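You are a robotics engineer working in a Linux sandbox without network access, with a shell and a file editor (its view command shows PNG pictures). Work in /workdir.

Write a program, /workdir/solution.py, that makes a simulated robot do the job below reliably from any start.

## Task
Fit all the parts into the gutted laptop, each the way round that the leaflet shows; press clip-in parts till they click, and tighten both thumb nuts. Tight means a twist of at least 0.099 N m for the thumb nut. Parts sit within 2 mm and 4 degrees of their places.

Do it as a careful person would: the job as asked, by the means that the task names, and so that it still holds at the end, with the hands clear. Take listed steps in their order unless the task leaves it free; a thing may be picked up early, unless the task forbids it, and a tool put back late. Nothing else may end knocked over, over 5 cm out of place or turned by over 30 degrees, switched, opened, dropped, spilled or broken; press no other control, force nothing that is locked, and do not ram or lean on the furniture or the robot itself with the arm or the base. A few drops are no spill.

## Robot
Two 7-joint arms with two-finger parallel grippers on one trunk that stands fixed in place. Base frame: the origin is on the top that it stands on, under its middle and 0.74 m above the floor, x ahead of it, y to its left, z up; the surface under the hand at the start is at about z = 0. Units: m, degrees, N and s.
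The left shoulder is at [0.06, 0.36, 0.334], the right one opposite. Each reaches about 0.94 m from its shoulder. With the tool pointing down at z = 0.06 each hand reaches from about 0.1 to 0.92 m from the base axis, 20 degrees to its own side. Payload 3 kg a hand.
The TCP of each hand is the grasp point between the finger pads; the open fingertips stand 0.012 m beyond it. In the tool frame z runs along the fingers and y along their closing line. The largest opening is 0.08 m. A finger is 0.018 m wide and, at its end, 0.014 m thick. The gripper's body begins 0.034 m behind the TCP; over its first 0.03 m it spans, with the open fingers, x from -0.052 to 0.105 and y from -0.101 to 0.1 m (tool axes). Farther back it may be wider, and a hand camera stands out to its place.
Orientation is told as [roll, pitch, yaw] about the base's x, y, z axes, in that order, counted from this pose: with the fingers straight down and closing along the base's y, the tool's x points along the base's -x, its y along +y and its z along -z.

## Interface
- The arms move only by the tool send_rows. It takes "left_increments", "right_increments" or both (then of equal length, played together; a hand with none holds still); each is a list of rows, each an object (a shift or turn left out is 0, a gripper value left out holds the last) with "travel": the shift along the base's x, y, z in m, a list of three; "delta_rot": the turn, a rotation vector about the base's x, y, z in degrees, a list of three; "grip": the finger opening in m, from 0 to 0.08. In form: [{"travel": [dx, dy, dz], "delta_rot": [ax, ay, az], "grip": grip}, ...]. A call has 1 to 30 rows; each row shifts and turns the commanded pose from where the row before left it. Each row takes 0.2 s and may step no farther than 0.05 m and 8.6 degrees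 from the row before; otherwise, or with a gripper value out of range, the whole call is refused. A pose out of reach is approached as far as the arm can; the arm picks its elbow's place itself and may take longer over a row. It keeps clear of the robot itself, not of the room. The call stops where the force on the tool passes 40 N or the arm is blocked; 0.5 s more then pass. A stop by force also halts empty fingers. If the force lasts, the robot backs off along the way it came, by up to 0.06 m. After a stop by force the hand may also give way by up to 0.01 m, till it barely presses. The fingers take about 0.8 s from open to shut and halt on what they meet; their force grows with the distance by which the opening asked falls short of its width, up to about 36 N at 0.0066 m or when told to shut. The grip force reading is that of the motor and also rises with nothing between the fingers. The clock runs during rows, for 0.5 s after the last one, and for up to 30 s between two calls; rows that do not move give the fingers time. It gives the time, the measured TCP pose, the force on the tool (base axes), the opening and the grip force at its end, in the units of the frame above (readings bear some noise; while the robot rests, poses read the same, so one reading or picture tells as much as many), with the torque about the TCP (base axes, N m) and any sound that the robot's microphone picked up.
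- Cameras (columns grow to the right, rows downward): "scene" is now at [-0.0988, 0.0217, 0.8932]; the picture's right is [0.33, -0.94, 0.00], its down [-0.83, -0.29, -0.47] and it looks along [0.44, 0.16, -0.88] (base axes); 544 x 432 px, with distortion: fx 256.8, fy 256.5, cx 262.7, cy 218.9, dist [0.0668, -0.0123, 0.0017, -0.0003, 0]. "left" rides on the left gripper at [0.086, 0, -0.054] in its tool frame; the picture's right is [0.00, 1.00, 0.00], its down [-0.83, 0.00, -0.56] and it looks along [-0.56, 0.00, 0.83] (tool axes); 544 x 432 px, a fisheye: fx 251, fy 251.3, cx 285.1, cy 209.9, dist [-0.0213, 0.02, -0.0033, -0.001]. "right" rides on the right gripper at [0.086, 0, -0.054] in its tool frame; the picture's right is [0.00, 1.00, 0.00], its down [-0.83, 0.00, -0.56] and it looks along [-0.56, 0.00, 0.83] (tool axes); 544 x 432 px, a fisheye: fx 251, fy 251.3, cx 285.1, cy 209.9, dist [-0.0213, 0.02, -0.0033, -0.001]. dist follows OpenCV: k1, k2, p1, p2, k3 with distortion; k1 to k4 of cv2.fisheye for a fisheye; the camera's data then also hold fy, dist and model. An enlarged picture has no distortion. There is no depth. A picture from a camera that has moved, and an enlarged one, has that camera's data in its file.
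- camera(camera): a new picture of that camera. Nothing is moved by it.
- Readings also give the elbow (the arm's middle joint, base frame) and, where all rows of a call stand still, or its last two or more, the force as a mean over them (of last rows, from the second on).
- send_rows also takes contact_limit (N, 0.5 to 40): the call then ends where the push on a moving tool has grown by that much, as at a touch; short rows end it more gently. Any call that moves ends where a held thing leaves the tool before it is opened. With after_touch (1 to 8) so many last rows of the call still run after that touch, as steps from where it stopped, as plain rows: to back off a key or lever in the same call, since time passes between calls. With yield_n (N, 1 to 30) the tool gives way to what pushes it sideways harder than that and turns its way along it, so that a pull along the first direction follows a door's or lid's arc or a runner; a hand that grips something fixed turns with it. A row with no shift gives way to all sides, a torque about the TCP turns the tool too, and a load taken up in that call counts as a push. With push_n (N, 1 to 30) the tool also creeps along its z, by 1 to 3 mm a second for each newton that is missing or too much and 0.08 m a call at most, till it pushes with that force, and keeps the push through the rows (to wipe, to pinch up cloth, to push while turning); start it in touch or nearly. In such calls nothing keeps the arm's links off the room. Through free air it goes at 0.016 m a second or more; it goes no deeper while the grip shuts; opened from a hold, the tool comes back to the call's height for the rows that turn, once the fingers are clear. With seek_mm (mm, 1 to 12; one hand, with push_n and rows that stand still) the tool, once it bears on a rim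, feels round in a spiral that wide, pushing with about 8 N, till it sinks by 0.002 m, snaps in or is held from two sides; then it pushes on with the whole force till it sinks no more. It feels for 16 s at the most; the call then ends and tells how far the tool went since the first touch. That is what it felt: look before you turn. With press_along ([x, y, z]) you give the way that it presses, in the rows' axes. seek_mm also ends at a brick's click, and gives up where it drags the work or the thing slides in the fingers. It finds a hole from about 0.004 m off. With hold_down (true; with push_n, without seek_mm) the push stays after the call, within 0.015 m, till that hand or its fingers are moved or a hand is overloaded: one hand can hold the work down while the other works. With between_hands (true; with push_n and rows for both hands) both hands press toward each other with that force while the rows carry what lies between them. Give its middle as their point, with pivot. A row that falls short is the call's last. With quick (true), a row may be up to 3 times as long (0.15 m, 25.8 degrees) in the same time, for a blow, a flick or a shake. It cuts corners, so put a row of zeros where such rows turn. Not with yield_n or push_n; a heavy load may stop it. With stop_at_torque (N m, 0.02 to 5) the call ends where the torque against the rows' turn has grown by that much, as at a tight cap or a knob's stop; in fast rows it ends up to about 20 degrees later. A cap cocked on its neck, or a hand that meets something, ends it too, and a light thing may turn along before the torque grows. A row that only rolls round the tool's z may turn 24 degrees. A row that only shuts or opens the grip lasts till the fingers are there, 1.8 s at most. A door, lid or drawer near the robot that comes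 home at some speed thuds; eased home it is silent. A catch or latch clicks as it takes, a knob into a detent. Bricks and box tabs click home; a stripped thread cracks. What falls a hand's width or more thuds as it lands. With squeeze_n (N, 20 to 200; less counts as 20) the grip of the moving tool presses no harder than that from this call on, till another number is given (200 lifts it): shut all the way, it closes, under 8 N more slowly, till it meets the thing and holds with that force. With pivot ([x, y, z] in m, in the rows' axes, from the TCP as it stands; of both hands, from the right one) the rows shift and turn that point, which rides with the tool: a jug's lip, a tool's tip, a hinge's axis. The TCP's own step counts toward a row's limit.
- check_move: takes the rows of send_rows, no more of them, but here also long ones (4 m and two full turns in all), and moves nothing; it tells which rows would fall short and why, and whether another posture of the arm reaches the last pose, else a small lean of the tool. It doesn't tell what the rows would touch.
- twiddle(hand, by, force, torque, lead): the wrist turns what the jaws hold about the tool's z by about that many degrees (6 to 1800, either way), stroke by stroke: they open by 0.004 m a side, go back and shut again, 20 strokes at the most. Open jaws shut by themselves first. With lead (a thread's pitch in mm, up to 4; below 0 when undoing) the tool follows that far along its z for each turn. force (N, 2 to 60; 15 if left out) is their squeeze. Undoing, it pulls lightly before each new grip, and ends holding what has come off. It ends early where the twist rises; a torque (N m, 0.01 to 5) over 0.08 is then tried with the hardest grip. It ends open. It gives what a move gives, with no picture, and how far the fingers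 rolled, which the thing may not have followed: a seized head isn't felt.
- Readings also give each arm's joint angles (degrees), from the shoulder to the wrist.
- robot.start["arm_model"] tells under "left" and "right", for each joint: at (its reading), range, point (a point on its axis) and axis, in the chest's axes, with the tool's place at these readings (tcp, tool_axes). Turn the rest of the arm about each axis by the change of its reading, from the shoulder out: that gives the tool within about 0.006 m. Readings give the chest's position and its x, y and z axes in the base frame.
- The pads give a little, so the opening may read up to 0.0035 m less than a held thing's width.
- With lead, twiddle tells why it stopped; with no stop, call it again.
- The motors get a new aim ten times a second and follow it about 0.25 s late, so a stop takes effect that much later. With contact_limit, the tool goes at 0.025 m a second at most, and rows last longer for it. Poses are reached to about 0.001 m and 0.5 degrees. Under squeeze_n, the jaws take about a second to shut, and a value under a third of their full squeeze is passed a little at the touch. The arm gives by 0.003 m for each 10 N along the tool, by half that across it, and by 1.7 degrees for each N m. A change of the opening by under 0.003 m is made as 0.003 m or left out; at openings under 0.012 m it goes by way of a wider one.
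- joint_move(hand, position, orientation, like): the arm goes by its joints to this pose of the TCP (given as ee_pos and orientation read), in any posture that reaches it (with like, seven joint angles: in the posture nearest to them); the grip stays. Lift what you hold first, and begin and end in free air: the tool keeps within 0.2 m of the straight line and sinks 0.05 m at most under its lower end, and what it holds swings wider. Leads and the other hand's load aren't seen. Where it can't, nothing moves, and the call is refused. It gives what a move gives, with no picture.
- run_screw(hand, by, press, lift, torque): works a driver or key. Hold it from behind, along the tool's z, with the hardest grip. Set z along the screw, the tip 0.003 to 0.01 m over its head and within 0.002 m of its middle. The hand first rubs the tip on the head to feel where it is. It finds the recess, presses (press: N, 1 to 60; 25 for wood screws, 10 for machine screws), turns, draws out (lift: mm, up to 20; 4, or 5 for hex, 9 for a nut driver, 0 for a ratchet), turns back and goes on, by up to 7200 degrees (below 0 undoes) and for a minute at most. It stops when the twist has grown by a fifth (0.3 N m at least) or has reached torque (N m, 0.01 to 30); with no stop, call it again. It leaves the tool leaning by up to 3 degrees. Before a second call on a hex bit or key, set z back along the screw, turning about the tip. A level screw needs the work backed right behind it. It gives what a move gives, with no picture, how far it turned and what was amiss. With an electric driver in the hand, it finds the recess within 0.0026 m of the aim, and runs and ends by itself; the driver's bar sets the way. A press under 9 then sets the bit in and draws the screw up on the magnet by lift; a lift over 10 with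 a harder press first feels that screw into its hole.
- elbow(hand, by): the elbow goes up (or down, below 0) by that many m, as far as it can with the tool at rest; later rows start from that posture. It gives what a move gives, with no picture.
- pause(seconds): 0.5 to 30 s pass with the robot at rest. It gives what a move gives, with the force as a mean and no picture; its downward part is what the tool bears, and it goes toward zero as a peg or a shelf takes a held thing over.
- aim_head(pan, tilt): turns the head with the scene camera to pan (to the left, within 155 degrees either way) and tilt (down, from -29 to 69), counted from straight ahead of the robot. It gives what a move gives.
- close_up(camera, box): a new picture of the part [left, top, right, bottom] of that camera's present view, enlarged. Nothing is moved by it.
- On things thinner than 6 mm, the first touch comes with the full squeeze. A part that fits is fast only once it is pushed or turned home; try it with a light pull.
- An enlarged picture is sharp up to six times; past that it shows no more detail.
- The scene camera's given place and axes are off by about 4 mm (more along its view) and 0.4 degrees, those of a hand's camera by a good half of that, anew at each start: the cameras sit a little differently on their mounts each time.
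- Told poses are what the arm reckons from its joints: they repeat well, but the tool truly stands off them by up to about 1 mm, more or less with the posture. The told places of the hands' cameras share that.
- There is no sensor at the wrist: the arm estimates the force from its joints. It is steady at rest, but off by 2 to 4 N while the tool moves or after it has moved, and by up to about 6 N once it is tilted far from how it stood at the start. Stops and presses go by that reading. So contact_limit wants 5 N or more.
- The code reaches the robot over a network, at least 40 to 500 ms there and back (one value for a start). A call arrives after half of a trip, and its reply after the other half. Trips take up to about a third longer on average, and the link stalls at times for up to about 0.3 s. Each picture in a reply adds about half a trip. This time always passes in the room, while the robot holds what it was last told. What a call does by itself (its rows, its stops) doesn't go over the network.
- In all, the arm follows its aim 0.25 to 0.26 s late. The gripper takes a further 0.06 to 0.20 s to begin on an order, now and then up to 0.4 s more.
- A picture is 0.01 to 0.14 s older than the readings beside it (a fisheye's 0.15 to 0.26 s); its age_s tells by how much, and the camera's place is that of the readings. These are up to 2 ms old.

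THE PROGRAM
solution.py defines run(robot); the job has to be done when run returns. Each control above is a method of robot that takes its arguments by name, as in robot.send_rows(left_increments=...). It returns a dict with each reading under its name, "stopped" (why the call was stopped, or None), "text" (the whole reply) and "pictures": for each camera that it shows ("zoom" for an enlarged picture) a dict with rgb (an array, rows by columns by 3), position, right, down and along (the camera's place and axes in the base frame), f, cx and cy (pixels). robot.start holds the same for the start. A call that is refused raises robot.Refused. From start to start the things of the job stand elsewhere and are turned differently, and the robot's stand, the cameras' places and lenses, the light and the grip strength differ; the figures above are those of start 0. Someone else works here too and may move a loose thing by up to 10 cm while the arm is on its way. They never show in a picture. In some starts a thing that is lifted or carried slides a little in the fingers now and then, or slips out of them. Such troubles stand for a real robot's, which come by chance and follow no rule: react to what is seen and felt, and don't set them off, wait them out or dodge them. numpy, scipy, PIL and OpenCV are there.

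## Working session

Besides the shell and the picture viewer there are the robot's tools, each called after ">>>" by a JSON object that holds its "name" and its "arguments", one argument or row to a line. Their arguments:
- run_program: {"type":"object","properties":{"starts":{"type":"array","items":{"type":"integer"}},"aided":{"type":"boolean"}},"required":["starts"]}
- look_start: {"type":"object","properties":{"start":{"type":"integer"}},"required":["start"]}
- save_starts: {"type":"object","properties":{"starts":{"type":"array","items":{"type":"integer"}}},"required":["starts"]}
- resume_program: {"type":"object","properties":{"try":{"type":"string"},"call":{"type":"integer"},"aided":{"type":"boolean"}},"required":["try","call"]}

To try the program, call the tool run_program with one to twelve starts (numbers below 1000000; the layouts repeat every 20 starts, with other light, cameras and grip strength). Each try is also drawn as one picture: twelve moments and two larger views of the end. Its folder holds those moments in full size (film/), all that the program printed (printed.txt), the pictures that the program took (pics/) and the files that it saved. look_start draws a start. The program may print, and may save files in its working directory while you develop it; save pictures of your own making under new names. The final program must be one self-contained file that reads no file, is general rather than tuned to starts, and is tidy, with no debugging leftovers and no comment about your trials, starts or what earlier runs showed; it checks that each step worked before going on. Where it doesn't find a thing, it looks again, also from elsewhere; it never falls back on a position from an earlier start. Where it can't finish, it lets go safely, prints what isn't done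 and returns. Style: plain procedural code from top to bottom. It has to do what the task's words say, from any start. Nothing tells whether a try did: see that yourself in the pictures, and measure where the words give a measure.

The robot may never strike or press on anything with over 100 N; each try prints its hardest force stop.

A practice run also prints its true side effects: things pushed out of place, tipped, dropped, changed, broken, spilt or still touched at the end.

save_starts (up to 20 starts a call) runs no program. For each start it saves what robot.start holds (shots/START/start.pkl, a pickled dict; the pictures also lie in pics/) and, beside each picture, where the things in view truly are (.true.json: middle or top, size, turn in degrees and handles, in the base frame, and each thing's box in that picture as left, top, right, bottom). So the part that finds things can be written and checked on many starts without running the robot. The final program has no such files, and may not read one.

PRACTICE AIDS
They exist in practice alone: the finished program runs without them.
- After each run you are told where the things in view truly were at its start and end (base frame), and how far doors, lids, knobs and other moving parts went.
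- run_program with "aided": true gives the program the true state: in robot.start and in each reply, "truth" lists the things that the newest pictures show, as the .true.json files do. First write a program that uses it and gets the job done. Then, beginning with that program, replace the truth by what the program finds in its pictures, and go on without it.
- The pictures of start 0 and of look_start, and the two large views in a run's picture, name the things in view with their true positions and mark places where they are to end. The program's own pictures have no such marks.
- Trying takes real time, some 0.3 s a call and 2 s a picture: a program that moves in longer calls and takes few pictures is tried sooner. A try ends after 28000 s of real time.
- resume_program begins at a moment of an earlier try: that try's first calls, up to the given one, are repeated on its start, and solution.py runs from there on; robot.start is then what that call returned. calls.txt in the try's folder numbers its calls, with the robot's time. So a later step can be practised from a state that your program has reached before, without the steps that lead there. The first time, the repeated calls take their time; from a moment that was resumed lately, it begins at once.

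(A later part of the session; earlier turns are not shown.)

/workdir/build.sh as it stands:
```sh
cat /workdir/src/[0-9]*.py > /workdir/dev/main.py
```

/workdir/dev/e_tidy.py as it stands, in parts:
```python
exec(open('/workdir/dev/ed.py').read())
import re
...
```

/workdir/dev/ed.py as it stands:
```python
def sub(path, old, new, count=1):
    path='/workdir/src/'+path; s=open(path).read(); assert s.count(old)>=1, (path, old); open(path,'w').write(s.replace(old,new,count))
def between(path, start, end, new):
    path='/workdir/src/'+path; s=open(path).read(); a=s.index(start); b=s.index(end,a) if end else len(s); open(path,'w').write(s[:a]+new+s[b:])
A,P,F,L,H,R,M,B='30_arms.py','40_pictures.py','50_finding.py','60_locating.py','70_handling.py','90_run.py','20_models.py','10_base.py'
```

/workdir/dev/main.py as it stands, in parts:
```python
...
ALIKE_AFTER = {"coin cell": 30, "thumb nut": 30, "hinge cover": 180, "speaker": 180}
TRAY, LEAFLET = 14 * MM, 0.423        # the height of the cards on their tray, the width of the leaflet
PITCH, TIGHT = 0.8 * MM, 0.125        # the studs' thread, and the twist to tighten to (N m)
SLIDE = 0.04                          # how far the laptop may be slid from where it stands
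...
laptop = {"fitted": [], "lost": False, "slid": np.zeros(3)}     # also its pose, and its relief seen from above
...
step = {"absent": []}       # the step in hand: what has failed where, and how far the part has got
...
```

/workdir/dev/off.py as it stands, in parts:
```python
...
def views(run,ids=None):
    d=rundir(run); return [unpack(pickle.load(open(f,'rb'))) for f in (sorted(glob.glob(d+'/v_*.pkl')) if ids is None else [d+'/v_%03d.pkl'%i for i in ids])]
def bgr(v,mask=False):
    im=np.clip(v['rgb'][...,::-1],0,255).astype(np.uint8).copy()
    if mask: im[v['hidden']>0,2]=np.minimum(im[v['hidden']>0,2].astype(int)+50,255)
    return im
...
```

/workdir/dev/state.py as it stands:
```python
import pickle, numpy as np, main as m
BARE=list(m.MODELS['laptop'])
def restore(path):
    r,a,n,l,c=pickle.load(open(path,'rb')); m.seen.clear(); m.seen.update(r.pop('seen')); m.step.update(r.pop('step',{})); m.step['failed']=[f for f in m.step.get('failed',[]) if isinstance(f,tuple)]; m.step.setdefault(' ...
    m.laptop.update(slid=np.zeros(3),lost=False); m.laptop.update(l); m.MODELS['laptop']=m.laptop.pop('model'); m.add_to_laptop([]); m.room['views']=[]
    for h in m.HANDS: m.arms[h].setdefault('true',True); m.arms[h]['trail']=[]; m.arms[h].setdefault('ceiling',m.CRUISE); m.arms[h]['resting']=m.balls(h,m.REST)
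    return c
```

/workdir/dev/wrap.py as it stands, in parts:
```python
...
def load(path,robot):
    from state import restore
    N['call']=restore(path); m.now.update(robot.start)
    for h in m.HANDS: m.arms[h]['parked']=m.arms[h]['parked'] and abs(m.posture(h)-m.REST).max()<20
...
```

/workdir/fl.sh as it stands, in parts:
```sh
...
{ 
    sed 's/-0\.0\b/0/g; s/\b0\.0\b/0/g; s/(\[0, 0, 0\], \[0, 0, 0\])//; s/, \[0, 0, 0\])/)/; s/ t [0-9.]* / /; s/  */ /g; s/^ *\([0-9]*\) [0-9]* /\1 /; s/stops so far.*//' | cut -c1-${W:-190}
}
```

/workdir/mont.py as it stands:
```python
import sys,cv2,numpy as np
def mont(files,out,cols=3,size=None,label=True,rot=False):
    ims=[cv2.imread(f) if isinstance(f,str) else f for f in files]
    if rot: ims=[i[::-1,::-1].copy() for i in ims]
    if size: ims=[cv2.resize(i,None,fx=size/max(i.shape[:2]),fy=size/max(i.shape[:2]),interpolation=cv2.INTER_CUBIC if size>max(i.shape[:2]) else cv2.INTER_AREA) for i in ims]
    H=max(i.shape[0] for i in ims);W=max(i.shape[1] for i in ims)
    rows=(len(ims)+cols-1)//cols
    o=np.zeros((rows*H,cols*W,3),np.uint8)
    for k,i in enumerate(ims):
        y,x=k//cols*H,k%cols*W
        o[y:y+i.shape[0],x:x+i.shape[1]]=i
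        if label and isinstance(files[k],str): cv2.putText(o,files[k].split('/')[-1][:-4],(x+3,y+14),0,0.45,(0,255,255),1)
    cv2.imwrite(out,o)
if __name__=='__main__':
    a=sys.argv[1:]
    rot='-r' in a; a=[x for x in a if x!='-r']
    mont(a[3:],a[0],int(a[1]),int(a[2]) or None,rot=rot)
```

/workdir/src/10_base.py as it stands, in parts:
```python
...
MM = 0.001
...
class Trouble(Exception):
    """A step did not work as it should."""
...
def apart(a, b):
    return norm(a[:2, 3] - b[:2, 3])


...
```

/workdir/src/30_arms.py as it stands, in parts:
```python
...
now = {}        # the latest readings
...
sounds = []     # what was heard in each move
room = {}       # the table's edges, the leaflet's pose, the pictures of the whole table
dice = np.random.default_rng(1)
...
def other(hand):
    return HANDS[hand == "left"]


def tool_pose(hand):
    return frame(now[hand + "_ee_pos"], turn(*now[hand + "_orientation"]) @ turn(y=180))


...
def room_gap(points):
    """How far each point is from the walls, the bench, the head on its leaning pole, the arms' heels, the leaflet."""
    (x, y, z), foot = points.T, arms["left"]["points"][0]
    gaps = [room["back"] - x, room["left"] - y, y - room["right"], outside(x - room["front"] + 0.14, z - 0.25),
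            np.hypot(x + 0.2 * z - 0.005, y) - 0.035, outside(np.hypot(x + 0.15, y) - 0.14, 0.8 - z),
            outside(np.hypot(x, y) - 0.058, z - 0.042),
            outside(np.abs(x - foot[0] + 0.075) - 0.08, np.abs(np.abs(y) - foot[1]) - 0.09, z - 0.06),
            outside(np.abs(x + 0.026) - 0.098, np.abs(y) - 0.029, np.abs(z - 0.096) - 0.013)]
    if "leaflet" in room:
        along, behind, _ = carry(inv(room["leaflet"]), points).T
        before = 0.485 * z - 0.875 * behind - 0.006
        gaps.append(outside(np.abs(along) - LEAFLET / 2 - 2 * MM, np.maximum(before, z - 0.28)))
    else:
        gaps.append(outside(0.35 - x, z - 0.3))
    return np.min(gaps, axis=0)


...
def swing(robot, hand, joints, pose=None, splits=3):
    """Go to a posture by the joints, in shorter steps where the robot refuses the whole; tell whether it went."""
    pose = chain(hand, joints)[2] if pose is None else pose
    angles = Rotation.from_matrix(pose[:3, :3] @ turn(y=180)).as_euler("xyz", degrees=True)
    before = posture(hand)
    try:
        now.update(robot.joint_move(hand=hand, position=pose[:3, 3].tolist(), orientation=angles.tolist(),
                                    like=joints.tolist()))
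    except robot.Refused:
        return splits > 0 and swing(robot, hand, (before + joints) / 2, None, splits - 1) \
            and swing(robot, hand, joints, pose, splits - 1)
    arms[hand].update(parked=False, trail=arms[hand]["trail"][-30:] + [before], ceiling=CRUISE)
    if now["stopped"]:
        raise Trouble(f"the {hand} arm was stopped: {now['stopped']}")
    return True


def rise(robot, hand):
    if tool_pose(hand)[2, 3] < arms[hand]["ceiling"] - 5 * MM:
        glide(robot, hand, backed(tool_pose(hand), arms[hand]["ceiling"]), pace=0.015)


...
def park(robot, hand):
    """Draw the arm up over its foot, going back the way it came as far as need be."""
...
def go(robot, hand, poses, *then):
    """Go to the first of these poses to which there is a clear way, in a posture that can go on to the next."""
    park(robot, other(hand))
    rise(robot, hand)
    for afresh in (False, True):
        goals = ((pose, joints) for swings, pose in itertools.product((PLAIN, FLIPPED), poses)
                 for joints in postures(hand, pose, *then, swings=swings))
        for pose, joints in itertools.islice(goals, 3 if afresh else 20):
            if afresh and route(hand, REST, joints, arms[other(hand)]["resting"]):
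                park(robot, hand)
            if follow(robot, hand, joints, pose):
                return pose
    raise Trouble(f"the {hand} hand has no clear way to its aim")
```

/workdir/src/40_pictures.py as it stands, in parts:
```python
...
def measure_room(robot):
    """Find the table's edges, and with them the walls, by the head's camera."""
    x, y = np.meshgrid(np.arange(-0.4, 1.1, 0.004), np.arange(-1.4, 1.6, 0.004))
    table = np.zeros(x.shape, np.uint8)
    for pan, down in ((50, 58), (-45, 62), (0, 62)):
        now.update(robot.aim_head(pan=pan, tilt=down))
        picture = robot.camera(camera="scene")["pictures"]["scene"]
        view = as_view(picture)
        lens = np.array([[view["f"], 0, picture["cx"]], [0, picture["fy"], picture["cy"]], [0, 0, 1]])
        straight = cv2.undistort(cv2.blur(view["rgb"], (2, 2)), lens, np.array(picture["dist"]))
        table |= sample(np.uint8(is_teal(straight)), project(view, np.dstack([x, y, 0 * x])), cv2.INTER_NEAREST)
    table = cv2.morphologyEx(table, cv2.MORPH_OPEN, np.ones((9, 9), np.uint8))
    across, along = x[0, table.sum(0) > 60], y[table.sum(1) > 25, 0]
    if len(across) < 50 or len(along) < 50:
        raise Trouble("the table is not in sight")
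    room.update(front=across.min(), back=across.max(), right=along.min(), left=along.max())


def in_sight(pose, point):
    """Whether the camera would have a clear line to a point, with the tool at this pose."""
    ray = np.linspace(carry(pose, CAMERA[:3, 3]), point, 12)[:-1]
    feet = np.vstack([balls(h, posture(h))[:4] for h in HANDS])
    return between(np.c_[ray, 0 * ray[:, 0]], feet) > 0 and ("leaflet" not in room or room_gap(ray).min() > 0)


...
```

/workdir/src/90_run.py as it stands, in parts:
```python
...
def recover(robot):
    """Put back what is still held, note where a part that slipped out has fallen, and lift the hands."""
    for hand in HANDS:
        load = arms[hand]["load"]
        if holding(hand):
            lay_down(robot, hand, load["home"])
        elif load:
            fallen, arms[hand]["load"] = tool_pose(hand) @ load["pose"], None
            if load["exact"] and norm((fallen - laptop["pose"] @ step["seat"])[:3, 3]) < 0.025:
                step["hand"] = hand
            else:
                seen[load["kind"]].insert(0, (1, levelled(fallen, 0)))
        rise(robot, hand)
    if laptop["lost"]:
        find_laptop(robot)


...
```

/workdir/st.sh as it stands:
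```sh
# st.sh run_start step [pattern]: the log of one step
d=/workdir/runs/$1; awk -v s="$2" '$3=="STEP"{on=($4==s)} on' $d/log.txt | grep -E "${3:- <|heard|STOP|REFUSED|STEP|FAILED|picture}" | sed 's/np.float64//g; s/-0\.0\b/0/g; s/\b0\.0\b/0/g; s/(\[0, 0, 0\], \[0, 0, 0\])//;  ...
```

View /workdir/o.png

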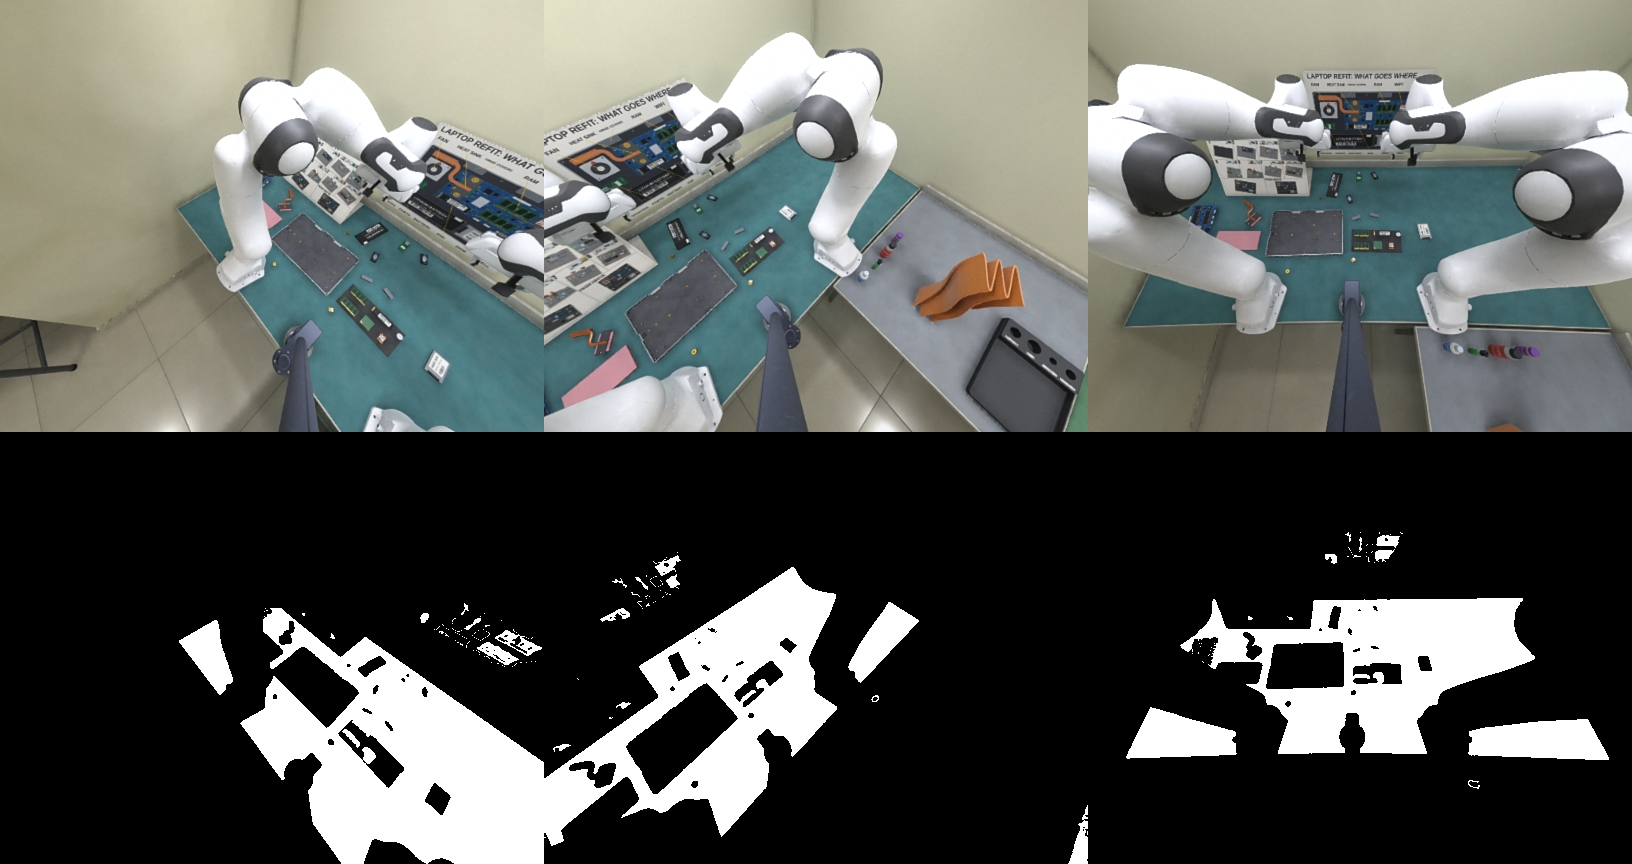

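```bash
cd /workdir && grep -c "join.*STOP.*force" runs/0[56]*/log.txt | grep -v ":0"; W=215 sh st.sh 065_start56 11 'SAY|<|STOP|heard|twid|picture' | head -50
```

```text
runs/065_start42/log.txt:316
972 picture 168 left [ 0.115 -0.115 -0.003] 0.16
972 <locate ('thumb nut', '(117.02 -118.13 -0.19 | 0.00 -0.01 -90.87)')
972 <best_plan (3.9, 'left', 149, '(-0.00 -0.00 16.90 | 180.00 0.00 -90.00)', True, 28)
972 <best_plan None
975 picture 169 left [ 0.117 -0.118 0.007] 0.021315
980 picture 170 left [ 0.118 -0.118 0.007] 0.021315
993 picture 171 left [ 0.118 -0.117 0.061] 0.021315
993 <pick (0.37 -0.34 -0.54 | -0.11 0.05 0.18)
996 join l 6.0 (301.7 312.3 70.5) [-0.3, 0, -0.8] F [-0.7, 0.2, -0.5] gap 0 gf 24.3 STOP stopped (left hand): the held thing left the tool; the commanded pose is now the measured one stopped (left hand): the held th
996 <set_in TROUBLE the left arm was stopped: stopped (left hand): the held thing left the tool; the commanded pose is now the measured one
996 <fit_part TROUBLE the left arm was stopped: stopped (left hand): the held thing left the tool; the commanded pose is now the measured one
996 SAY Trouble: the left arm was stopped: stopped (left hand): the held thing left the tool; the commanded pose is now the measured one.
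998 picture 172 left [0.301 0.312 0. ] 0.16
998 <locate ('thumb nut', '(301.25 311.26 28.78 | -1.75 -2.47 -91.01)')
998 <best_plan (0.9, 'right', -91, '(0.00 0.00 16.90 | 180.00 0.00 90.00)', True, 28)
998 <best_plan None
1007 picture 173 right [0.301 0.312 0.036] 0.021315
1013 picture 174 right [0.301 0.311 0.035] 0.021315
1025 picture 175 right [0.302 0.311 0.062] 0.021315
1025 <pick TROUBLE the thumb nut has slid too far in the fingers
1025 <fit_part TROUBLE the thumb nut has slid too far in the fingers
1025 SAY Trouble: the thumb nut has slid too far in the fingers.
1037 <lay_down 
1039 picture 176 right [0.302 0.312 0.032] 0.16
1039 <locate ('thumb nut', '(302.75 313.17 23.78 | -1.71 1.75 -92.88)')
1039 <best_plan (2.0, 'right', -33, '(-0.00 -0.00 16.90 | 180.00 0.00 -90.00)', True, 28)
1039 <best_plan None
1042 picture 177 right [0.303 0.313 0.031] 0.021315
1046 picture 178 right [0.303 0.313 0.033] 0.021315
1059 picture 179 right [0.305 0.312 0.06 ] 0.021315
1059 <pick (0.45 0.23 2.85 | 0.45 -0.33 0.22)
1061 picture 180 right [0.301 0.312 0.058] 0.021315
1062 picture 181 right [0.276 0.312 0.027] 0.12
1066 picture 182 right [0.301 0.311 0.056] 0.021315
1067 picture 183 right [0.275 0.312 0.027] 0.12
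1072 picture 184 right [0.301 0.311 0.044] 0.021315
1073 picture 185 right [0.275 0.311 0.027] 0.12
1081 <set_in -0.5
1083 twid r {'by': 720.0, 'lead': 0.8, 'torque': 0.125} (300.9 310.8 43.4) [-0.9, -0.8, 110.3] F [1.7, -4.3, 1.8] gap 0.0247 gf 0 fingers rolled: 720.0 / strokes: 6
1084 twid r {'by': 720.0, 'lead': 0.8, 'torque': 0.125} (300.9 310.4 44.5) [-0.8, -1.1, 109.6] F [2.1, -2.2, 1.0] gap 0.0247 gf 0.1 fingers rolled: 720.0 / strokes: 6
1085 twid r {'by': 415.59218183135545, 'lead': 0.8, 'torque': 0.125} (300.3 311.6 44.3) [0, -0.8, 53.5] F [0.5, -2.2, 0.7] gap 0.0247 gf 0 fingers rolled: 416.0 / strokes: 4
1086 twid r {'by': 120, 'lead': 0.8, 'torque': 0.15625, 'force': 36} (301.5 311.2 43.8) [0.1, -1.0, 53.4] F [1.5, -2.1, 0.5] gap 0.0247 gf 0 fingers rolled: 120.0 / strokes: 3
1087 <screw_down False
1091 picture 186 right [0.296 0.305 0.024] 0.12
1092 picture 187 right [0.301 0.311 0.031] 0.021315
1092 <inspect (-0.35 0.56 0.03 | -0.06 -0.09 -0.66)
1092 <best_plan (5.1, 'right', -91, '(0.00 0.00 16.90 | 180.00 0.00 90.00)', True, 28)
1109 twid r {'by': 720.0, 'lead': 0.8, 'torque': 0.125} (292.2 318.7 42.8) [0.4, 0.2, 170.0] F [0.7, -2.9, 2.3] gap 0 gf 24.4 STOP the grip shut on nothing fingers rolled: 280.0 / strokes: 3 / stopped: the grip shut
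1110 twid r {'by': 120, 'lead': 0.8, 'torque': 0.15625, 'force': 36} (292.2 318.7 42.8) [0.3, 0.2, 170.0] F [0.7, -2.9, 2.3] gap 0 gf 24.5 STOP the jaws are shut, and hold nothing fingers rolled: 0 / strokes: 0 / st
1111 <screw_down False
```

```bash
cd /workdir && awk '$1>=1013 && $1<=1112' runs/065_start56/log.txt | grep -v "   fit\|picture" | sed 's/np.float64//g; s/-0\.0\b/0/g; s/\b0\.0\b/0/g; s/(\[0, 0, 0\], \[0, 0, 0\])//; s/, \[0, 0, 0\])/)/; s/ t [0-9.]* / /; s/  */ /g; s/^ *\([0-9]*\) [0-9]* /\1 /' | cut -c1-135 | awk '$1<1026 || ($1>1050&&$1<1060) || $1>1092' ; cat dev/t_m3.py
```

```text
1014 send r (302.2 312.2 61.1) [1.3, -0.8, 177.1] F [0.5, -1.8, 0.6] gap 0.0286 gf 0.1 
1015 send r ([-0.5, -0.9, -3.5], [0.8, -0.7, 0]) (302.4 311.5 58.0) [0.4, 0, 177.1] F [0.8, -1.2, 1.3] gap 0.0286 gf 0.1 
1016 send r ([-0.7, -0.3, -3.5]) (300.9 311.1 53.9) [0.4, 0, 177.1] F [1.0, -1.7, 1.7] gap 0.0286 gf 0 
1017 send r ([0.5, 0, -3.5]) (302.0 311.2 50.0) [0.4, 0, 177.1] F [1.3, -1.4, 0.9] gap 0.0286 gf 0 
1018 send r ([-0.4, 0, -3.5]) (300.8 311.2 46.4) [0.4, 0, 177.1] F [1.4, -1.3, 1.7] gap 0.0286 gf 0 
1019 send r ([0.6, 0, -0.7]) (302.0 311.3 45.7) [0.4, 0, 177.1] F [1.1, -1.5, 1.8] gap 0.0286 gf 0 
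1020 send r (302.0 311.3 45.7) [0.4, 0, 177.1] F [1.2, -1.4, 1.6] gap 0.0175 gf 0.1 
1021 send r (302.0 311.2 45.8) [0.2, 0.1, 177.1] F [1.7, 1.8, 1.5] gap 0.0149 gf 18.7 
1022 send r (302.0 311.4 45.7) [0.7, 0.1, 177.1] F [0.8, -1.5, 1.2] gap 0.0146 gf 30.8 
1023 send r ([0, 0.1, 12.0]) (301.5 311.1 57.0) [0.6, 0, 177.1] F [2.2, -3.0, -2.3] gap 0.0146 gf 31.1 
1024 send r ([0, 0.1, 13.0]) (302.1 311.1 71.1) [0.5, -0.1, 177.1] F [0.5, -4.1, -2.4] gap 0.0146 gf 31.1 
1025 <pick TROUBLE the thumb nut has slid too far in the fingers
1025 <fit_part TROUBLE the thumb nut has slid too far in the fingers
1025 SAY Trouble: the thumb nut has slid too far in the fingers.
1051 send r ([0.5, 0, -3.5]) (304.1 312.8 45.8) [4.7, 1.3, 58.4] F [-0.4, -4.1, 5.0] gap 0.0276 gf 0.1 
1052 send r ([0, -0.2, -2.3]) (304.2 312.9 45.4) [4.7, 1.1, 58.4] F [-0.6, -3.3, 7.6] gap 0.0274 gf 0.2 
1053 send r ([0, 0, 3.5]) (304.3 312.7 46.0) [4.8, 1.2, 58.5] F [0.6, -0.3, 3.3] gap 0.0274 gf 0 
1054 send r (304.3 312.5 44.7) [4.8, 1.2, 58.5] F [0.8, -2.8, 0.8] gap 0.0173 gf 0.1 
1055 send r (304.3 312.4 44.5) [4.8, 1.2, 58.5] F [0.9, -2.8, 0.9] gap 0.0149 gf 19.4 
1056 send r (304.3 312.4 44.5) [4.8, 1.2, 58.5] F [0.7, -2.9, 0.9] gap 0.0149 gf 19.6 
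1057 send r ([1.0, -0.3, 12.0]) (305.1 312.0 56.4) [4.8, 1.2, 58.5] F [1.4, -3.3, -0.3] gap 0.0149 gf 19.7 
1058 send r ([1.1, -0.4, 13.6]) (305.8 311.9 70.3) [4.8, 1.2, 58.5] F [1.8, -2.8, 1.1] gap 0.0149 gf 19.2 
1059 <pick 11.1s (0.45 0.23 2.85 | 0.45 -0.33 0.22)
1059 CHECKPOINT picked11 call 1059
1093 join r 1.0 (301.9 311.6 69.7) [-0.2, 0, 179.3] F [1.8, -1.7, 0.4] gap 0.0595 gf 0.1 
1094 send r (301.9 311.6 69.5) [-0.2, 0, 179.2] F [1.9, -1.7, 0.2] gap 0.0247 gf 0.1 
1095 send r ([-0.3, 0.2, -2.5]) (300.7 311.7 68.1) [-0.2, 0, 179.2] F [1.8, -1.4, 0.5] gap 0.0247 gf 0 
1096 send r ([0.7, 0, -2.5]) (302.0 311.9 65.6) [-0.2, 0, 179.2] F [1.8, -1.7, 0.2] gap 0.0247 gf 0 
1097 send r ([-0.3, 0, -2.5]) (301.1 312.0 62.8) [-0.2, 0, 179.2] F [1.9, -1.6, -0.2] gap 0.0247 gf 0 
1098 send r ([0.4, -0.1, -2.5]) (301.8 312.2 60.2) [-0.2, 0, 179.2] F [0.6, -1.4, 0.2] gap 0.0247 gf 0 
1099 send r ([-0.2, -0.3, -2.5]) (301.9 311.9 58.1) [-0.2, 0, 179.2] F [0.8, -1.7, 0.5] gap 0.0247 gf 0.1 
1100 send r ([-0.3, 0, -2.5]) (301.9 311.9 55.4) [-0.2, 0, 179.2] F [0.9, -2.0, 0.6] gap 0.0247 gf 0 
1101 send r ([-0.3, 0, -2.5]) (300.7 311.7 53.1) [-0.2, 0, 179.2] F [0.6, -2.0, 0.9] gap 0.0247 gf 0.1 
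1102 send r ([0.7, 0, -2.5]) (301.6 311.6 50.9) [-0.2, 0, 179.2] F [0.5, -1.9, 0.6] gap 0.0247 gf 0.1 
1103 send r ([0, 0.2, -2.5]) (301.5 311.7 48.0) [-0.2, 0, 179.2] F [1.4, -2.2, 0.4] gap 0.0247 gf 0 
1104 send r ([0, 0, -2.5]) (301.6 311.6 45.8) [-0.2, 0, 179.2] F [2.0, -2.4, 0.1] gap 0.0247 gf 0.1 
1105 send r ([0, 0.2, -2.5]) (301.5 312.5 43.6) [-0.2, 0, 179.2] F [1.8, -2.6, 0.4] gap 0.0247 gf 0 
1106 send r ([0, -0.5, -2.5]) (301.2 312.1 41.2) [-0.2, 0, 179.2] F [1.6, -2.2, 0.7] gap 0.0247 gf 0 
1107 send r ([0.3, -0.2, -0.6]) (301.5 311.9 40.2) [-0.2, 0, 179.2] F [1.3, -2.7, 0.6] gap 0.0247 gf 0.1 
1108 send r ([0, 0, 0], [0, 0, -90]) (301.3 311.5 40.3) [0.2, -0.1, 89.3] F [-2.3, -3.9, 1.6] gap 0.025 gf 1.2 
1109 twid r {'by': 720.0, 'lead': 0.8, 'torque': 0.125} (292.2 318.7 42.8) [0.4, 0.2, 170.0] F [0.7, -2.9, 2.3] gap 0 gf 24.4 STOP the 
1110 twid r {'by': 120, 'lead': 0.8, 'torque': 0.15625, 'force': 36} (292.2 318.7 42.8) [0.3, 0.2, 170.0] F [0.7, -2.9, 2.3] gap 0 gf 2
1111 send r ([0, 0, 18.0]) (292.9 318.4 60.3) [0.4, 0.2, 169.9] F [0.5, -1.9, 0.6] gap 0 gf 23.8 
1111 <screw_down 21.2s False
1111 <tighten_again 26.6s False
1111 <fit_part TROUBLE the thumb nut does not go home
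1111 SAY Trouble: the thumb nut does not go home.
1112 send r ([0, 0.1, 9.7]) (292.9 318.3 70.2) [0.3, 0.2, 170.0] F [0.3, -1.7, 0.3] gap 0 gf 24.5 
from off import *
ims=[cv2.resize(bgr(v),(500,500),interpolation=cv2.INTER_AREA) for v in views('063_start29',[1])+views('062_start29',[int(sys.argv[1])])]
cv2.imwrite('/workdir/o.png',np.hstack(ims))
```

```bash
cd /workdir && cat > dev/t_mont.py <<'E'
from off import *
run=sys.argv[1]; ids=[int(a) for a in sys.argv[2:]]; S=400 if len(ids)>4 else 500
ims=[]
for v,k in zip(views(run,ids),ids):
    i=cv2.resize(bgr(v),(S,S),interpolation=cv2.INTER_AREA); cv2.putText(i,str(k),(5,22),0,0.7,(0,255,255),2); ims.append(i)
while len(ims)>4 and len(ims)%4: ims.append(0*ims[0])
cv2.imwrite('/workdir/o.png',np.vstack([np.hstack(ims[k:k+4]) for k in range(0,len(ims),4)]))
E
python dev/t_mont.py 065_start56 173 174 175 177 179 185 187 188; awk '$1>=1026 && $1<=1037 || $1>=1073 && $1<=1083' runs/065_start56/log.txt | grep -v "picture" | sed 's/np.float64//g; s/-0\.0\b/0/g; s/\b0\.0\b/0/g; s/(\[0, 0, 0\], \[0, 0, 0\])//; s/, \[0, 0, 0\])/)/; s/ t [0-9.]* / /; s/  */ /g; s/^ *\([0-9]*\) [0-9]* /\1 /' | cut -c1-135; grep "fit check_load v 175\|fit check_load v 179\|fit check_load v 184" runs/065_start56/log.txt | cut -c1-190
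```

```text
1026 join r 1.0 (302.2 311.2 70.7) [0.6, 0, 177.1] F [0.4, -3.4, 0.5] gap 0.0146 gf 31.0 
1027 send r ([-0.2, 0.4, -9.0], [-0.1, -0.1, 0]) (301.7 311.8 61.7) [1.1, 0.1, 177.1] F [0.8, -2.2, 1.4] gap 0.0146 gf 30.9 
1028 send r ([0.2, -0.3, -2.5], [0.3, 0, 0]) (301.9 311.7 58.0) [0.6, 0, 177.1] F [0.3, -1.9, 0.9] gap 0.0146 gf 31.0 
1029 send r ([0, -0.2, -2.5]) (302.1 311.8 56.0) [0.5, 0, 177.1] F [0.4, -1.9, 1.1] gap 0.0146 gf 31.2 
1030 send r ([0, -0.3, -2.5]) (302.1 311.6 53.7) [0.5, 0, 177.1] F [0.2, -2.6, 0.4] gap 0.0146 gf 31.6 
1031 send r ([0, -0.2, -2.5]) (302.0 311.0 51.2) [0.5, 0, 177.1] F [0.3, -3.0, 0] gap 0.0146 gf 30.9 
1032 send r ([0, 0.3, -2.5]) (302.3 311.1 49.0) [0.5, 0, 177.1] F [0.6, -2.7, 0.1] gap 0.0146 gf 31.1 
1033 send r ([-0.2, 0.2, -2.5]) (302.3 311.3 48.2) [0.5, 0, 177.1] F [0.4, -3.9, 3.8] gap 0.0146 gf 31.0 
1034 send r ([-0.2, 0, -2.5]) (302.5 312.0 48.1) [0.4, 0, 177.1] F [1.5, -4.3, 7.1] gap 0.0146 gf 31.3 
1035 send r ([0, 0, 3.4]) (302.1 311.5 48.2) [0.5, 0.1, 177.1] F [1.9, -1.7, 2.7] gap 0.0146 gf 30.8 
1036 send r (301.2 311.0 47.1) [0.5, 0.1, 177.1] F [1.4, -2.1, 0] gap 0.0247 gf 0.2 
1037 send r ([0, 0, 18.0]) (301.5 311.4 65.4) [0.5, 0.1, 177.1] F [0.8, -2.6, -1.9] gap 0.0247 gf 0 
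1037 <lay_down 7.3s 
1073 fit measure_laptop v 185 (280.53 275.93 0.26 | -0.17 0.08 -90.61) d (-0.03 0.01 -0.02 | 0.01 0.01 -0.00) ±(0.17 0.20 0.19 | 0.09 0
1074 send r ([0.3, 0.8, -1.5]) (301.3 311.5 55.1) [0.5, 0.5, -0.5] F [1.1, -2.7, 1.2] gap 0.0149 gf 20.0 
1075 send r ([0, -0.1, -1.5]) (301.5 311.5 53.7) [0.5, 0.5, -0.5] F [1.0, -2.3, 1.3] gap 0.0149 gf 19.1 
1076 send r ([0, -0.1, -1.5]) (301.4 311.1 52.4) [0.5, 0.5, -0.5] F [1.1, -2.0, 1.8] gap 0.0149 gf 19.3 
1077 send r ([0, 0.2, -0.5]) (301.3 311.2 51.3) [0.5, 0.5, -0.5] F [1.3, -2.3, 1.6] gap 0.0149 gf 19.5 
1078 send r ([0, 0, -1.5]) (301.5 311.1 50.3) [0.5, 0.5, -0.5] F [1.2, -2.6, 2.3] gap 0.0149 gf 19.9 
1079 send r ([0, 0, -1.5]) (301.4 311.2 48.7) [0.5, 0.5, -0.5] F [1.5, -2.4, 1.7] gap 0.0149 gf 19.8 
1080 send r ([0, 0, -1.5]) (301.5 311.5 47.4) [0.5, 0.5, -0.5] F [1.3, -2.6, 1.5] gap 0.0149 gf 19.5 
1081 send r ([0, 0, -1.0]) (301.4 311.1 45.9) [0.5, 0.5, -0.5] F [1.5, -2.6, 1.4] gap 0.0149 gf 19.4 
1081 <set_in 14.2s -0.5
1082 send r ([0, 0, 0], [0, 0, -90]) (300.7 311.6 46.0) [0.7, 0.5, -69.5] F [1.5, -1.6, 0.7] gap 0.0149 gf 19.9 right hand out of reach
1083 twid r {'by': 720.0, 'lead': 0.8, 'torque': 0.125} (300.9 310.8 43.4) [-0.9, -0.8, 110.3] F [1.7, -4.3, 1.8] gap 0.0247 gf 0 finge
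1025   955    fit check_load v 175 (301.45 310.85 54.35 | -0.23 -0.06 -92.92) d (-0.04 -0.12 0.16 | -0.04 -0.02 -0.00) ±(0.11 0.13 0.10 | 0.28 0.46 0.40) share 0.20
1025   955    fit check_load v 175 (301.49 311.33 54.70 | -0.23 0.11 -92.61) d (-0.52 -0.10 0.51 | -0.05 0.15 0.31) ±(0.14 0.19 0.14 | 0.44 0.98 1.46) share 0.36
1025   955    fit check_load v 175 (301.53 311.31 55.26 | -20.00 1.33 -93.12) d (-0.50 -0.07 1.08 | -19.81 1.37 -0.20) ±(0.18 0.92 1.12 | 1.41 1.16 1.35) share 0.76
1059   976    fit check_load v 179 (304.14 312.42 52.45 | -1.27 4.97 -31.68) d (0.15 -0.04 -0.06 | -0.01 -0.05 0.01) ±(0.14 0.13 0.10 | 0.29 0.48 0.40) share 0.14
1059   976    fit check_load v 179 (303.91 312.17 50.64 | -0.90 4.34 -31.82) d (0.25 -0.33 -1.87 | 0.37 -0.67 -0.14) ±(0.11 0.19 0.14 | 0.33 0.68 1.38) share 0.83
1059   976    fit check_load v 179 (303.62 311.50 51.27 | 4.01 4.30 -31.77) d (0.30 -1.07 -1.24 | 5.28 -0.72 -0.10) ±(0.12 1.08 0.91 | 0.90 0.81 1.36) share 0.76
1072   986    fit check_load v 184 (300.68 310.70 36.97 | -0.12 -0.03 -90.73) d (-0.02 0.10 0.11 | 0.06 -0.08 -0.01) ±(0.08 0.12 0.09 | 0.25 0.41 0.40) share 0.84
1072   986    fit check_load v 184 (300.64 310.65 37.01 | -0.06 -0.37 -90.76) d (0.02 0.06 0.15 | 0.12 -0.42 -0.04) ±(0.11 0.19 0.15 | 0.33 0.68 1.39) share 0.84
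1072   986    fit check_load v 184 (300.34 310.63 37.34 | 4.86 -0.01 -90.89) d (0.05 -0.24 0.48 | 5.04 -0.06 -0.16) ±(0.12 1.08 0.91 | 0.90 0.79 1.36) share 0.78
```

View /workdir/o.png

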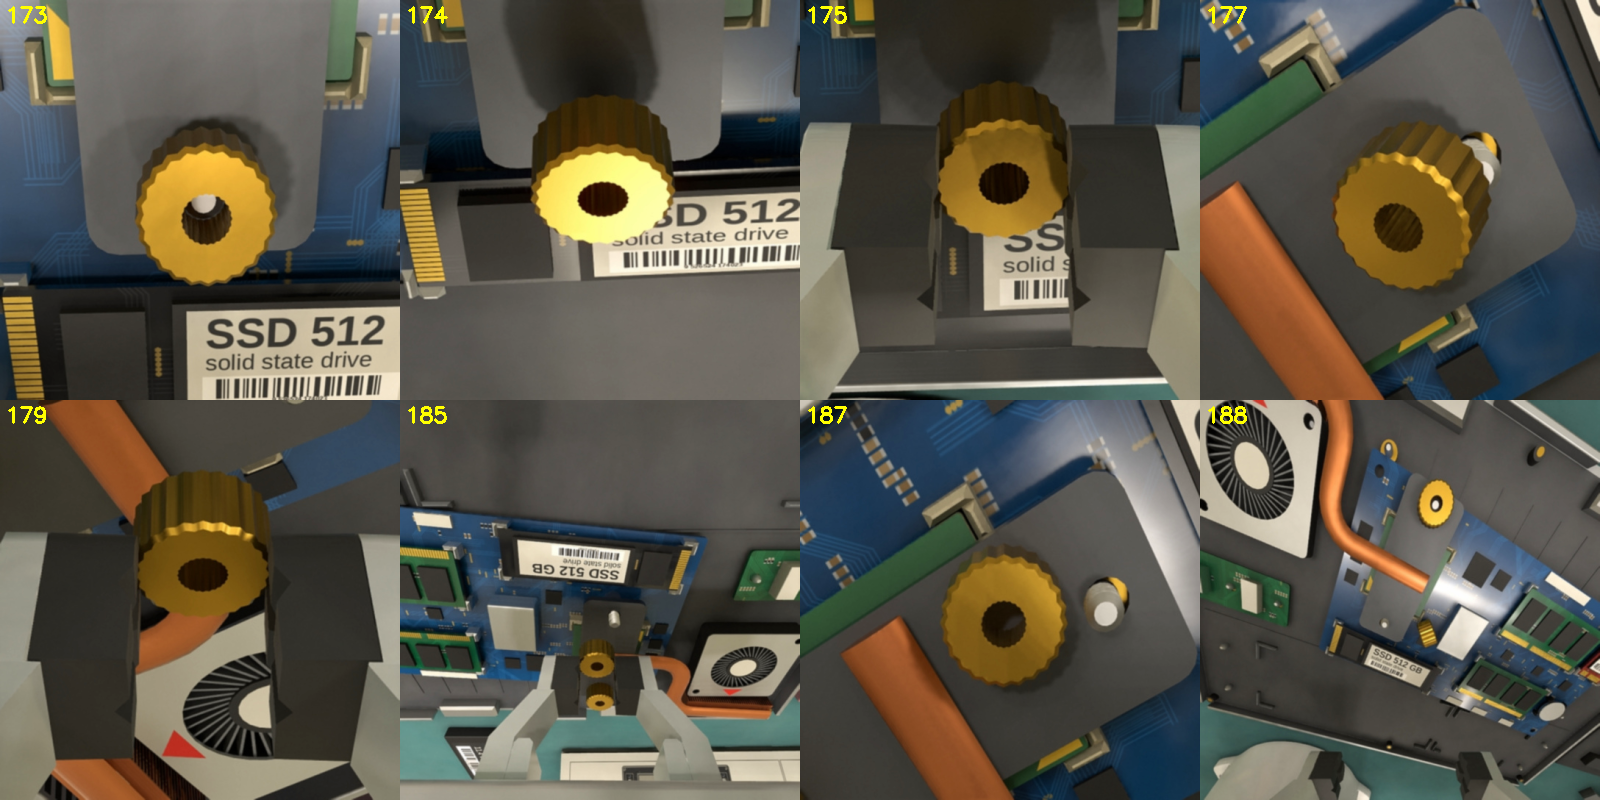

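```bash
cd /workdir && cat > dev/t_n2.py <<'E'
import sys,glob,json,os; sys.path.insert(0,'/workdir/dev')
import numpy as np, cv2, main as m
def pic(path):
    d=json.load(open(path+'.json')); d['rgb']=cv2.imread(path+'.png')[...,::-1].copy(); d.setdefault('f',d.get('fx')); return d
class R:
    def __init__(s,d): s.p=iter([pic(d+'/pics/%03d_scene'%k) for k in (2,4,6)])
    def aim_head(s,**k): return {}
    def camera(s,**k): return {'pictures':{'scene':next(s.p)}}
if __name__=='__main__':
    done={}
    for d in sorted(glob.glob('/workdir/runs/06[1245-9]_start*')+glob.glob('/workdir/runs/05[0-9]_start*')+glob.glob('/workdir/runs/07*_start*')):
        k=int(d.split('start')[1])
        if k not in done and os.path.exists(d+'/pics/006_scene.png') and os.path.exists(d+'/ck_ready.pkl'):
            m.measure_room(R(d)); done[k]=[m.room[n] for n in('front','back','right','left')]
    for L in range(20):
        print(L,*['%d: %.0f %.0f %.0f %.0f |'%(k,*np.multiply(v,1e3)) for k,v in sorted(done.items()) if k%20==L])
    a=np.array(list(done.values())); print('depth',np.percentile(a[:,1]-a[:,0],[0,5,50,95,100]).round(3),'width',np.percentile(a[:,3]-a[:,2],[0,5,50,95,100]).round(3))
E
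cat runs/065_start42/pics/002_scene.json | head -c 600; echo
cat > dev/e1.py <<'E'
exec(open('/workdir/dev/ed.py').read())
between(P,'    across, along = x[0, table.sum(0) > 60]','def in_sight','''    strips = np.split(x[0], np.nonzero(table.sum(0) < 60)[0])
    across = max(strips, key=len)[1:]
    along = y[table[:, np.isin(x[0], across)].sum(1) > 12, 0]
    if not 0.5 < 0.004 * len(across) < 1 or len(along) < 250:
        raise Trouble("the table's edges are not in sight")
    room.update(front=across.min(), back=across.max(), right=along.min(), left=along.max())


''')
sub(P,'"""Find the table\'s edges, and with them the walls, by the head\'s camera."""','"""Find the table\'s edges, and with them the walls, as the widest unbroken stretch of its colour."""')
E
python dev/e1.py; sh build.sh; python dev/t_n2.py
```

```text
{"position": [-0.1153, 0.0532, 0.8978], "right": [0.7656, -0.6433, 0.0], "down": [-0.5459, -0.6496, -0.5292], "along": [0.3404, 0.4052, -0.8485], "f": 205.4, "cx": 262.7, "cy": 218.9, "fy": 205.2, "dist": [0.0668, -0.0123, 0.0017, -0.0003, 0], "model": "radial", "age_s": 0.105}Traceback (most recent call last):
  File "/workdir/dev/t_n2.py", line 14, in <module>
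    m.measure_room(R(d)); done[k]=[m.room[n] for n in('front','back','right','left')]
    ~~~~~~~~~~~~~~^^^^^^
  File "/workdir/dev/main.py", line 749, in measure_room
    raise Trouble("the table's edges are not in sight")
main.Trouble: the table's edges are not in sight
```

```bash
cd /workdir && sed -i 's/m.measure_room(R(d)); done\[k\]=.*/try: m.measure_room(R(d)); done[k]=[m.room[n] for n in("front","back","right","left")]\n            except m.Trouble as e: print(d,e)/' dev/t_n2.py && python dev/t_n2.py
```

```text
/workdir/runs/050_start10 the table's edges are not in sight
/workdir/runs/050_start12 the table's edges are not in sight
/workdir/runs/050_start15 the table's edges are not in sight
/workdir/runs/061_start10 the table's edges are not in sight
/workdir/runs/061_start12 the table's edges are not in sight
/workdir/runs/062_start24 the table's edges are not in sight
/workdir/runs/062_start30 the table's edges are not in sight
/workdir/runs/064_start32 the table's edges are not in sight
/workdir/runs/064_start50 the table's edges are not in sight
/workdir/runs/065_start30 the table's edges are not in sight
/workdir/runs/065_start44 the table's edges are not in sight
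/workdir/runs/065_start55 the table's edges are not in sight
0 0: -56 728 -824 936 | 20: -56 728 -832 940 | 40: -60 712 -828 916 |
1 1: -108 664 -976 772 | 21: -100 680 -972 788 |
2 2: -60 724 -928 816 | 22: -52 732 -940 820 | 42: -64 716 -936 824 |
3 3: -48 732 -836 932 | 23: -52 728 -836 928 | 43: -48 736 -832 940 |
4 4: -52 728 -976 788 |
5 5: -52 732 -828 940 | 25: -60 720 -832 936 |
6 6: -56 712 -924 820 | 26: -60 724 -940 824 |
7 7: -52 720 -724 1032 | 27: -56 728 -736 984 | 47: -48 724 -724 1036 |
8 8: -112 664 -928 820 | 28: -112 676 -940 824 | 48: -108 676 -944 824 |
9 9: -56 720 -624 1132 | 29: -56 732 -636 1108 | 49: -56 720 -632 1128 |
10
11 11: -56 720 -832 920 | 31: -56 716 -824 928 |
12
13 13: -96 672 -880 876 | 33: -104 672 -880 860 | 53: -108 664 -880 876 |
14 14: -56 720 -828 924 | 34: -52 720 -828 928 | 54: -56 724 -836 928 |
15 35: -160 612 -928 828 |
16 16: -104 676 -872 888 | 36: -104 676 -888 868 | 56: -108 676 -868 892 |
17 17: -52 728 -728 1036 | 37: -60 720 -736 1020 | 57: -48 720 -724 1028 |
18 18: -120 664 -884 864 | 38: -108 664 -872 884 |
19 19: -56 724 -832 936 | 39: -48 724 -824 932 |
depth [0.768 0.769 0.78  0.784 0.788] width [1.72  1.744 1.756 1.768 1.772]
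```

```bash
cd /workdir && cat > dev/t_n3.py <<'E'
from t_n2 import *
keep={}
_me=cv2.morphologyEx
def me(*a,**k):
    r=_me(*a,**k); keep['t']=r; return r
cv2.morphologyEx=me
ims=[]
for d in ['064_start50','062_start24','065_start55','065_start42','062_start27','064_start32']:
    try: m.measure_room(R('/workdir/runs/'+d))
    except m.Trouble: pass
    t=keep['t']; print(d,t.dtype,t.max(),t.sum(0)[::12]); ims.append(cv2.resize(np.pad(t*255,3,constant_values=128),None,fx=.6,fy=.6))
cv2.imwrite('/workdir/o.png',np.hstack(ims))
E
python dev/t_n3.py
```

```text
064_start50 uint8 1 [  0   0   0   0   0   0   0 352 307 226 192 176 178  13  91 204 176 342
 234 233 217 194 197   0   0   0   0   0   0  27  35   0]
062_start24 uint8 1 [  0   0   0   0   0   0   0   0 326 245 171 178 198  58 147 199 269 275
 380 295 286 281 285 300   0   0   0   0   0   0   0  38]
065_start55 uint8 1 [  0   0   0   0   0   0 440 346 331 320 190 176  90 103 168 229 272 325
 268 265 267 278   0   0   0   0   0   0  21  34   0   0]
065_start42 uint8 1 [  0   0   0   0   0   0   0 175 339 333 268 215 205 113 149 227 283 289
 392 391 275 273 271 283   0   0   0   0   0   0  18  72]
062_start27 uint8 1 [  0   0   0   0   0   0   0   0 204 168 168 201 265 237 166 196 289 272
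 316 298 220 202 199 205   0   0   0   0   0   0   0   0]
064_start32 uint8 1 [  0   0   0   0   0   0   0   0 303 233 148 172 189 145  75 164 239 213
 289 384 290 299 323 313   0   0   0   0   0   0   0  15]
```

View /workdir/o.png

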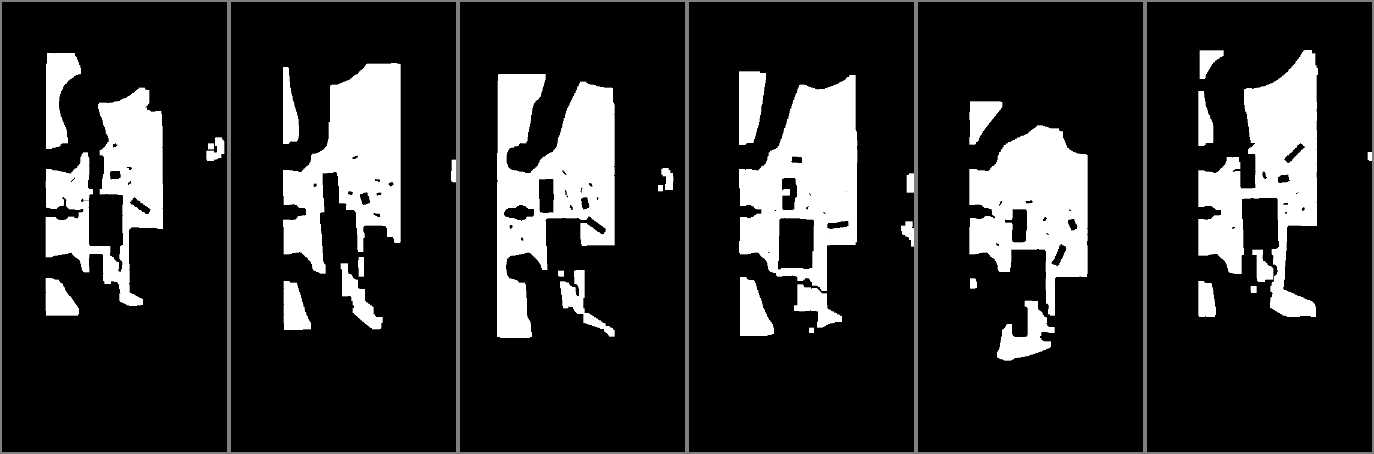

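```bash
cd /workdir && cat > dev/e1.py <<'E'
exec(open('/workdir/dev/ed.py').read())
between(P,'    strips = np.split','def in_sight','''    middle = x[0, np.convolve(table.sum(0), np.ones(int(TABLE_DEPTH / 0.004)), "same").argmax()]
    table[np.abs(x - middle) > TABLE_DEPTH / 2 + 0.05] = 0
    across, along = x[0, table.sum(0) > 60], y[table.sum(1) > 12, 0]
    if len(across) < 100 or len(along) < 200:
        raise Trouble("the table is not in sight")
    room.update(front=across.min(), back=across.max(), right=along.min(), left=along.max())


''')
sub(P,'"""Find the table\'s edges, and with them the walls, as the widest unbroken stretch of its colour."""','"""Find the table\'s edges, and with them the walls, in the band that shows most of the table\'s colour."""')
sub(M,'''TRAY, LEAFLET = 14 * MM, 0.423        # the height of the cards on their tray, the width of the leaflet
''','''TRAY = 14 * MM                        # the height of the cards on their tray
LEAFLET, TABLE_DEPTH = 0.423, 0.78    # the leaflet's width, and the table's size from front to back
''')
# knocks
sub(A,'room = {}       # the table\'s edges','knocks = []     # where an arm has met something in what should be free air\nroom = {}       # the table\'s edges')
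sub(A,'''    if now["stopped"]:
        raise Trouble(f"the {hand} arm was stopped: {now['stopped']}")''','''    if "force" in str(now["stopped"]):
        knocks.append(tool_pose(hand)[:3, 3])
    if now["stopped"]:
        raise Trouble(f"the {hand} arm was stopped: {now['stopped']}")''')
sub(A,'''    park(robot, other(hand))
    rise(robot, hand)
    for afresh''','''    if len(knocks) > 2:
        raise Trouble("the room is not as it was measured, and it is not safe to go on")
    park(robot, other(hand))
    rise(robot, hand)
    for afresh''')
sub(A,'''    if "leaflet" in room:
        along,''','''    gaps += [norm(points - knock, axis=1) - 0.02 for knock in knocks]
    if "leaflet" in room:
        along,''')
# a part that falls on its seat
sub(R,'''            if load["exact"] and norm((fallen - laptop["pose"] @ step["seat"])[:3, 3]) < 0.025:
                step["hand"] = hand''','''            if load["exact"] and apart(fallen, laptop["pose"] @ step["seat"]) < 0.02:
                step.update(hand=hand, heard=len(sounds) - 1)''')
E
python dev/e1.py; sh build.sh; python dev/t_n2.py; grep -n "knock" src/*.py
```

```text
0 0: -56 728 -824 936 | 20: -56 728 -832 940 | 40: -60 712 -828 916 |
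1 1: -108 664 -976 772 | 21: -100 680 -972 788 |
2 2: -60 724 -928 816 | 22: -52 732 -940 820 | 42: -64 716 -936 824 |
3 3: -48 732 -836 932 | 23: -52 728 -836 928 | 43: -48 736 -832 940 |
4 4: -52 728 -976 788 | 24: -52 728 -988 784 | 44: -60 720 -972 788 |
5 5: -52 732 -828 940 | 25: -60 720 -832 936 |
6 6: -56 712 -924 820 | 26: -60 724 -940 824 |
7 7: -52 720 -724 1032 | 27: -56 728 -736 984 | 47: -48 724 -724 1036 |
8 8: -112 664 -928 820 | 28: -112 676 -940 824 | 48: -108 676 -944 824 |
9 9: -56 720 -624 1132 | 29: -56 732 -636 1108 | 49: -56 720 -632 1128 |
10 10: -104 684 -1072 692 | 30: -108 676 -1080 680 | 50: -108 672 -1060 688 |
11 11: -56 720 -832 920 | 31: -56 716 -824 928 |
12 12: -60 716 -1072 664 | 32: -56 732 -1076 696 |
13 13: -96 672 -880 876 | 33: -104 672 -880 860 | 53: -108 664 -880 876 |
14 14: -56 720 -828 924 | 34: -52 720 -828 928 | 54: -56 724 -836 928 |
15 15: -156 612 -908 828 | 35: -160 612 -928 828 | 55: -152 628 -920 836 |
16 16: -104 676 -872 888 | 36: -104 676 -888 868 | 56: -108 676 -868 892 |
17 17: -52 728 -728 1036 | 37: -60 720 -736 1020 | 57: -48 720 -724 1028 |
18 18: -120 664 -884 864 | 38: -108 664 -872 884 |
19 19: -56 724 -832 936 | 39: -48 724 -824 932 |
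depth [0.768 0.768 0.78  0.788 0.788] width [1.72  1.738 1.756 1.772 1.772]
src/30_arms.py:6:knocks = []     # where an arm has met something in what should be free air
src/30_arms.py:110:    gaps += [norm(points - knock, axis=1) - 0.02 for knock in knocks]
src/30_arms.py:360:        knocks.append(tool_pose(hand)[:3, 3])
src/30_arms.py:399:    if len(knocks) > 2:
```

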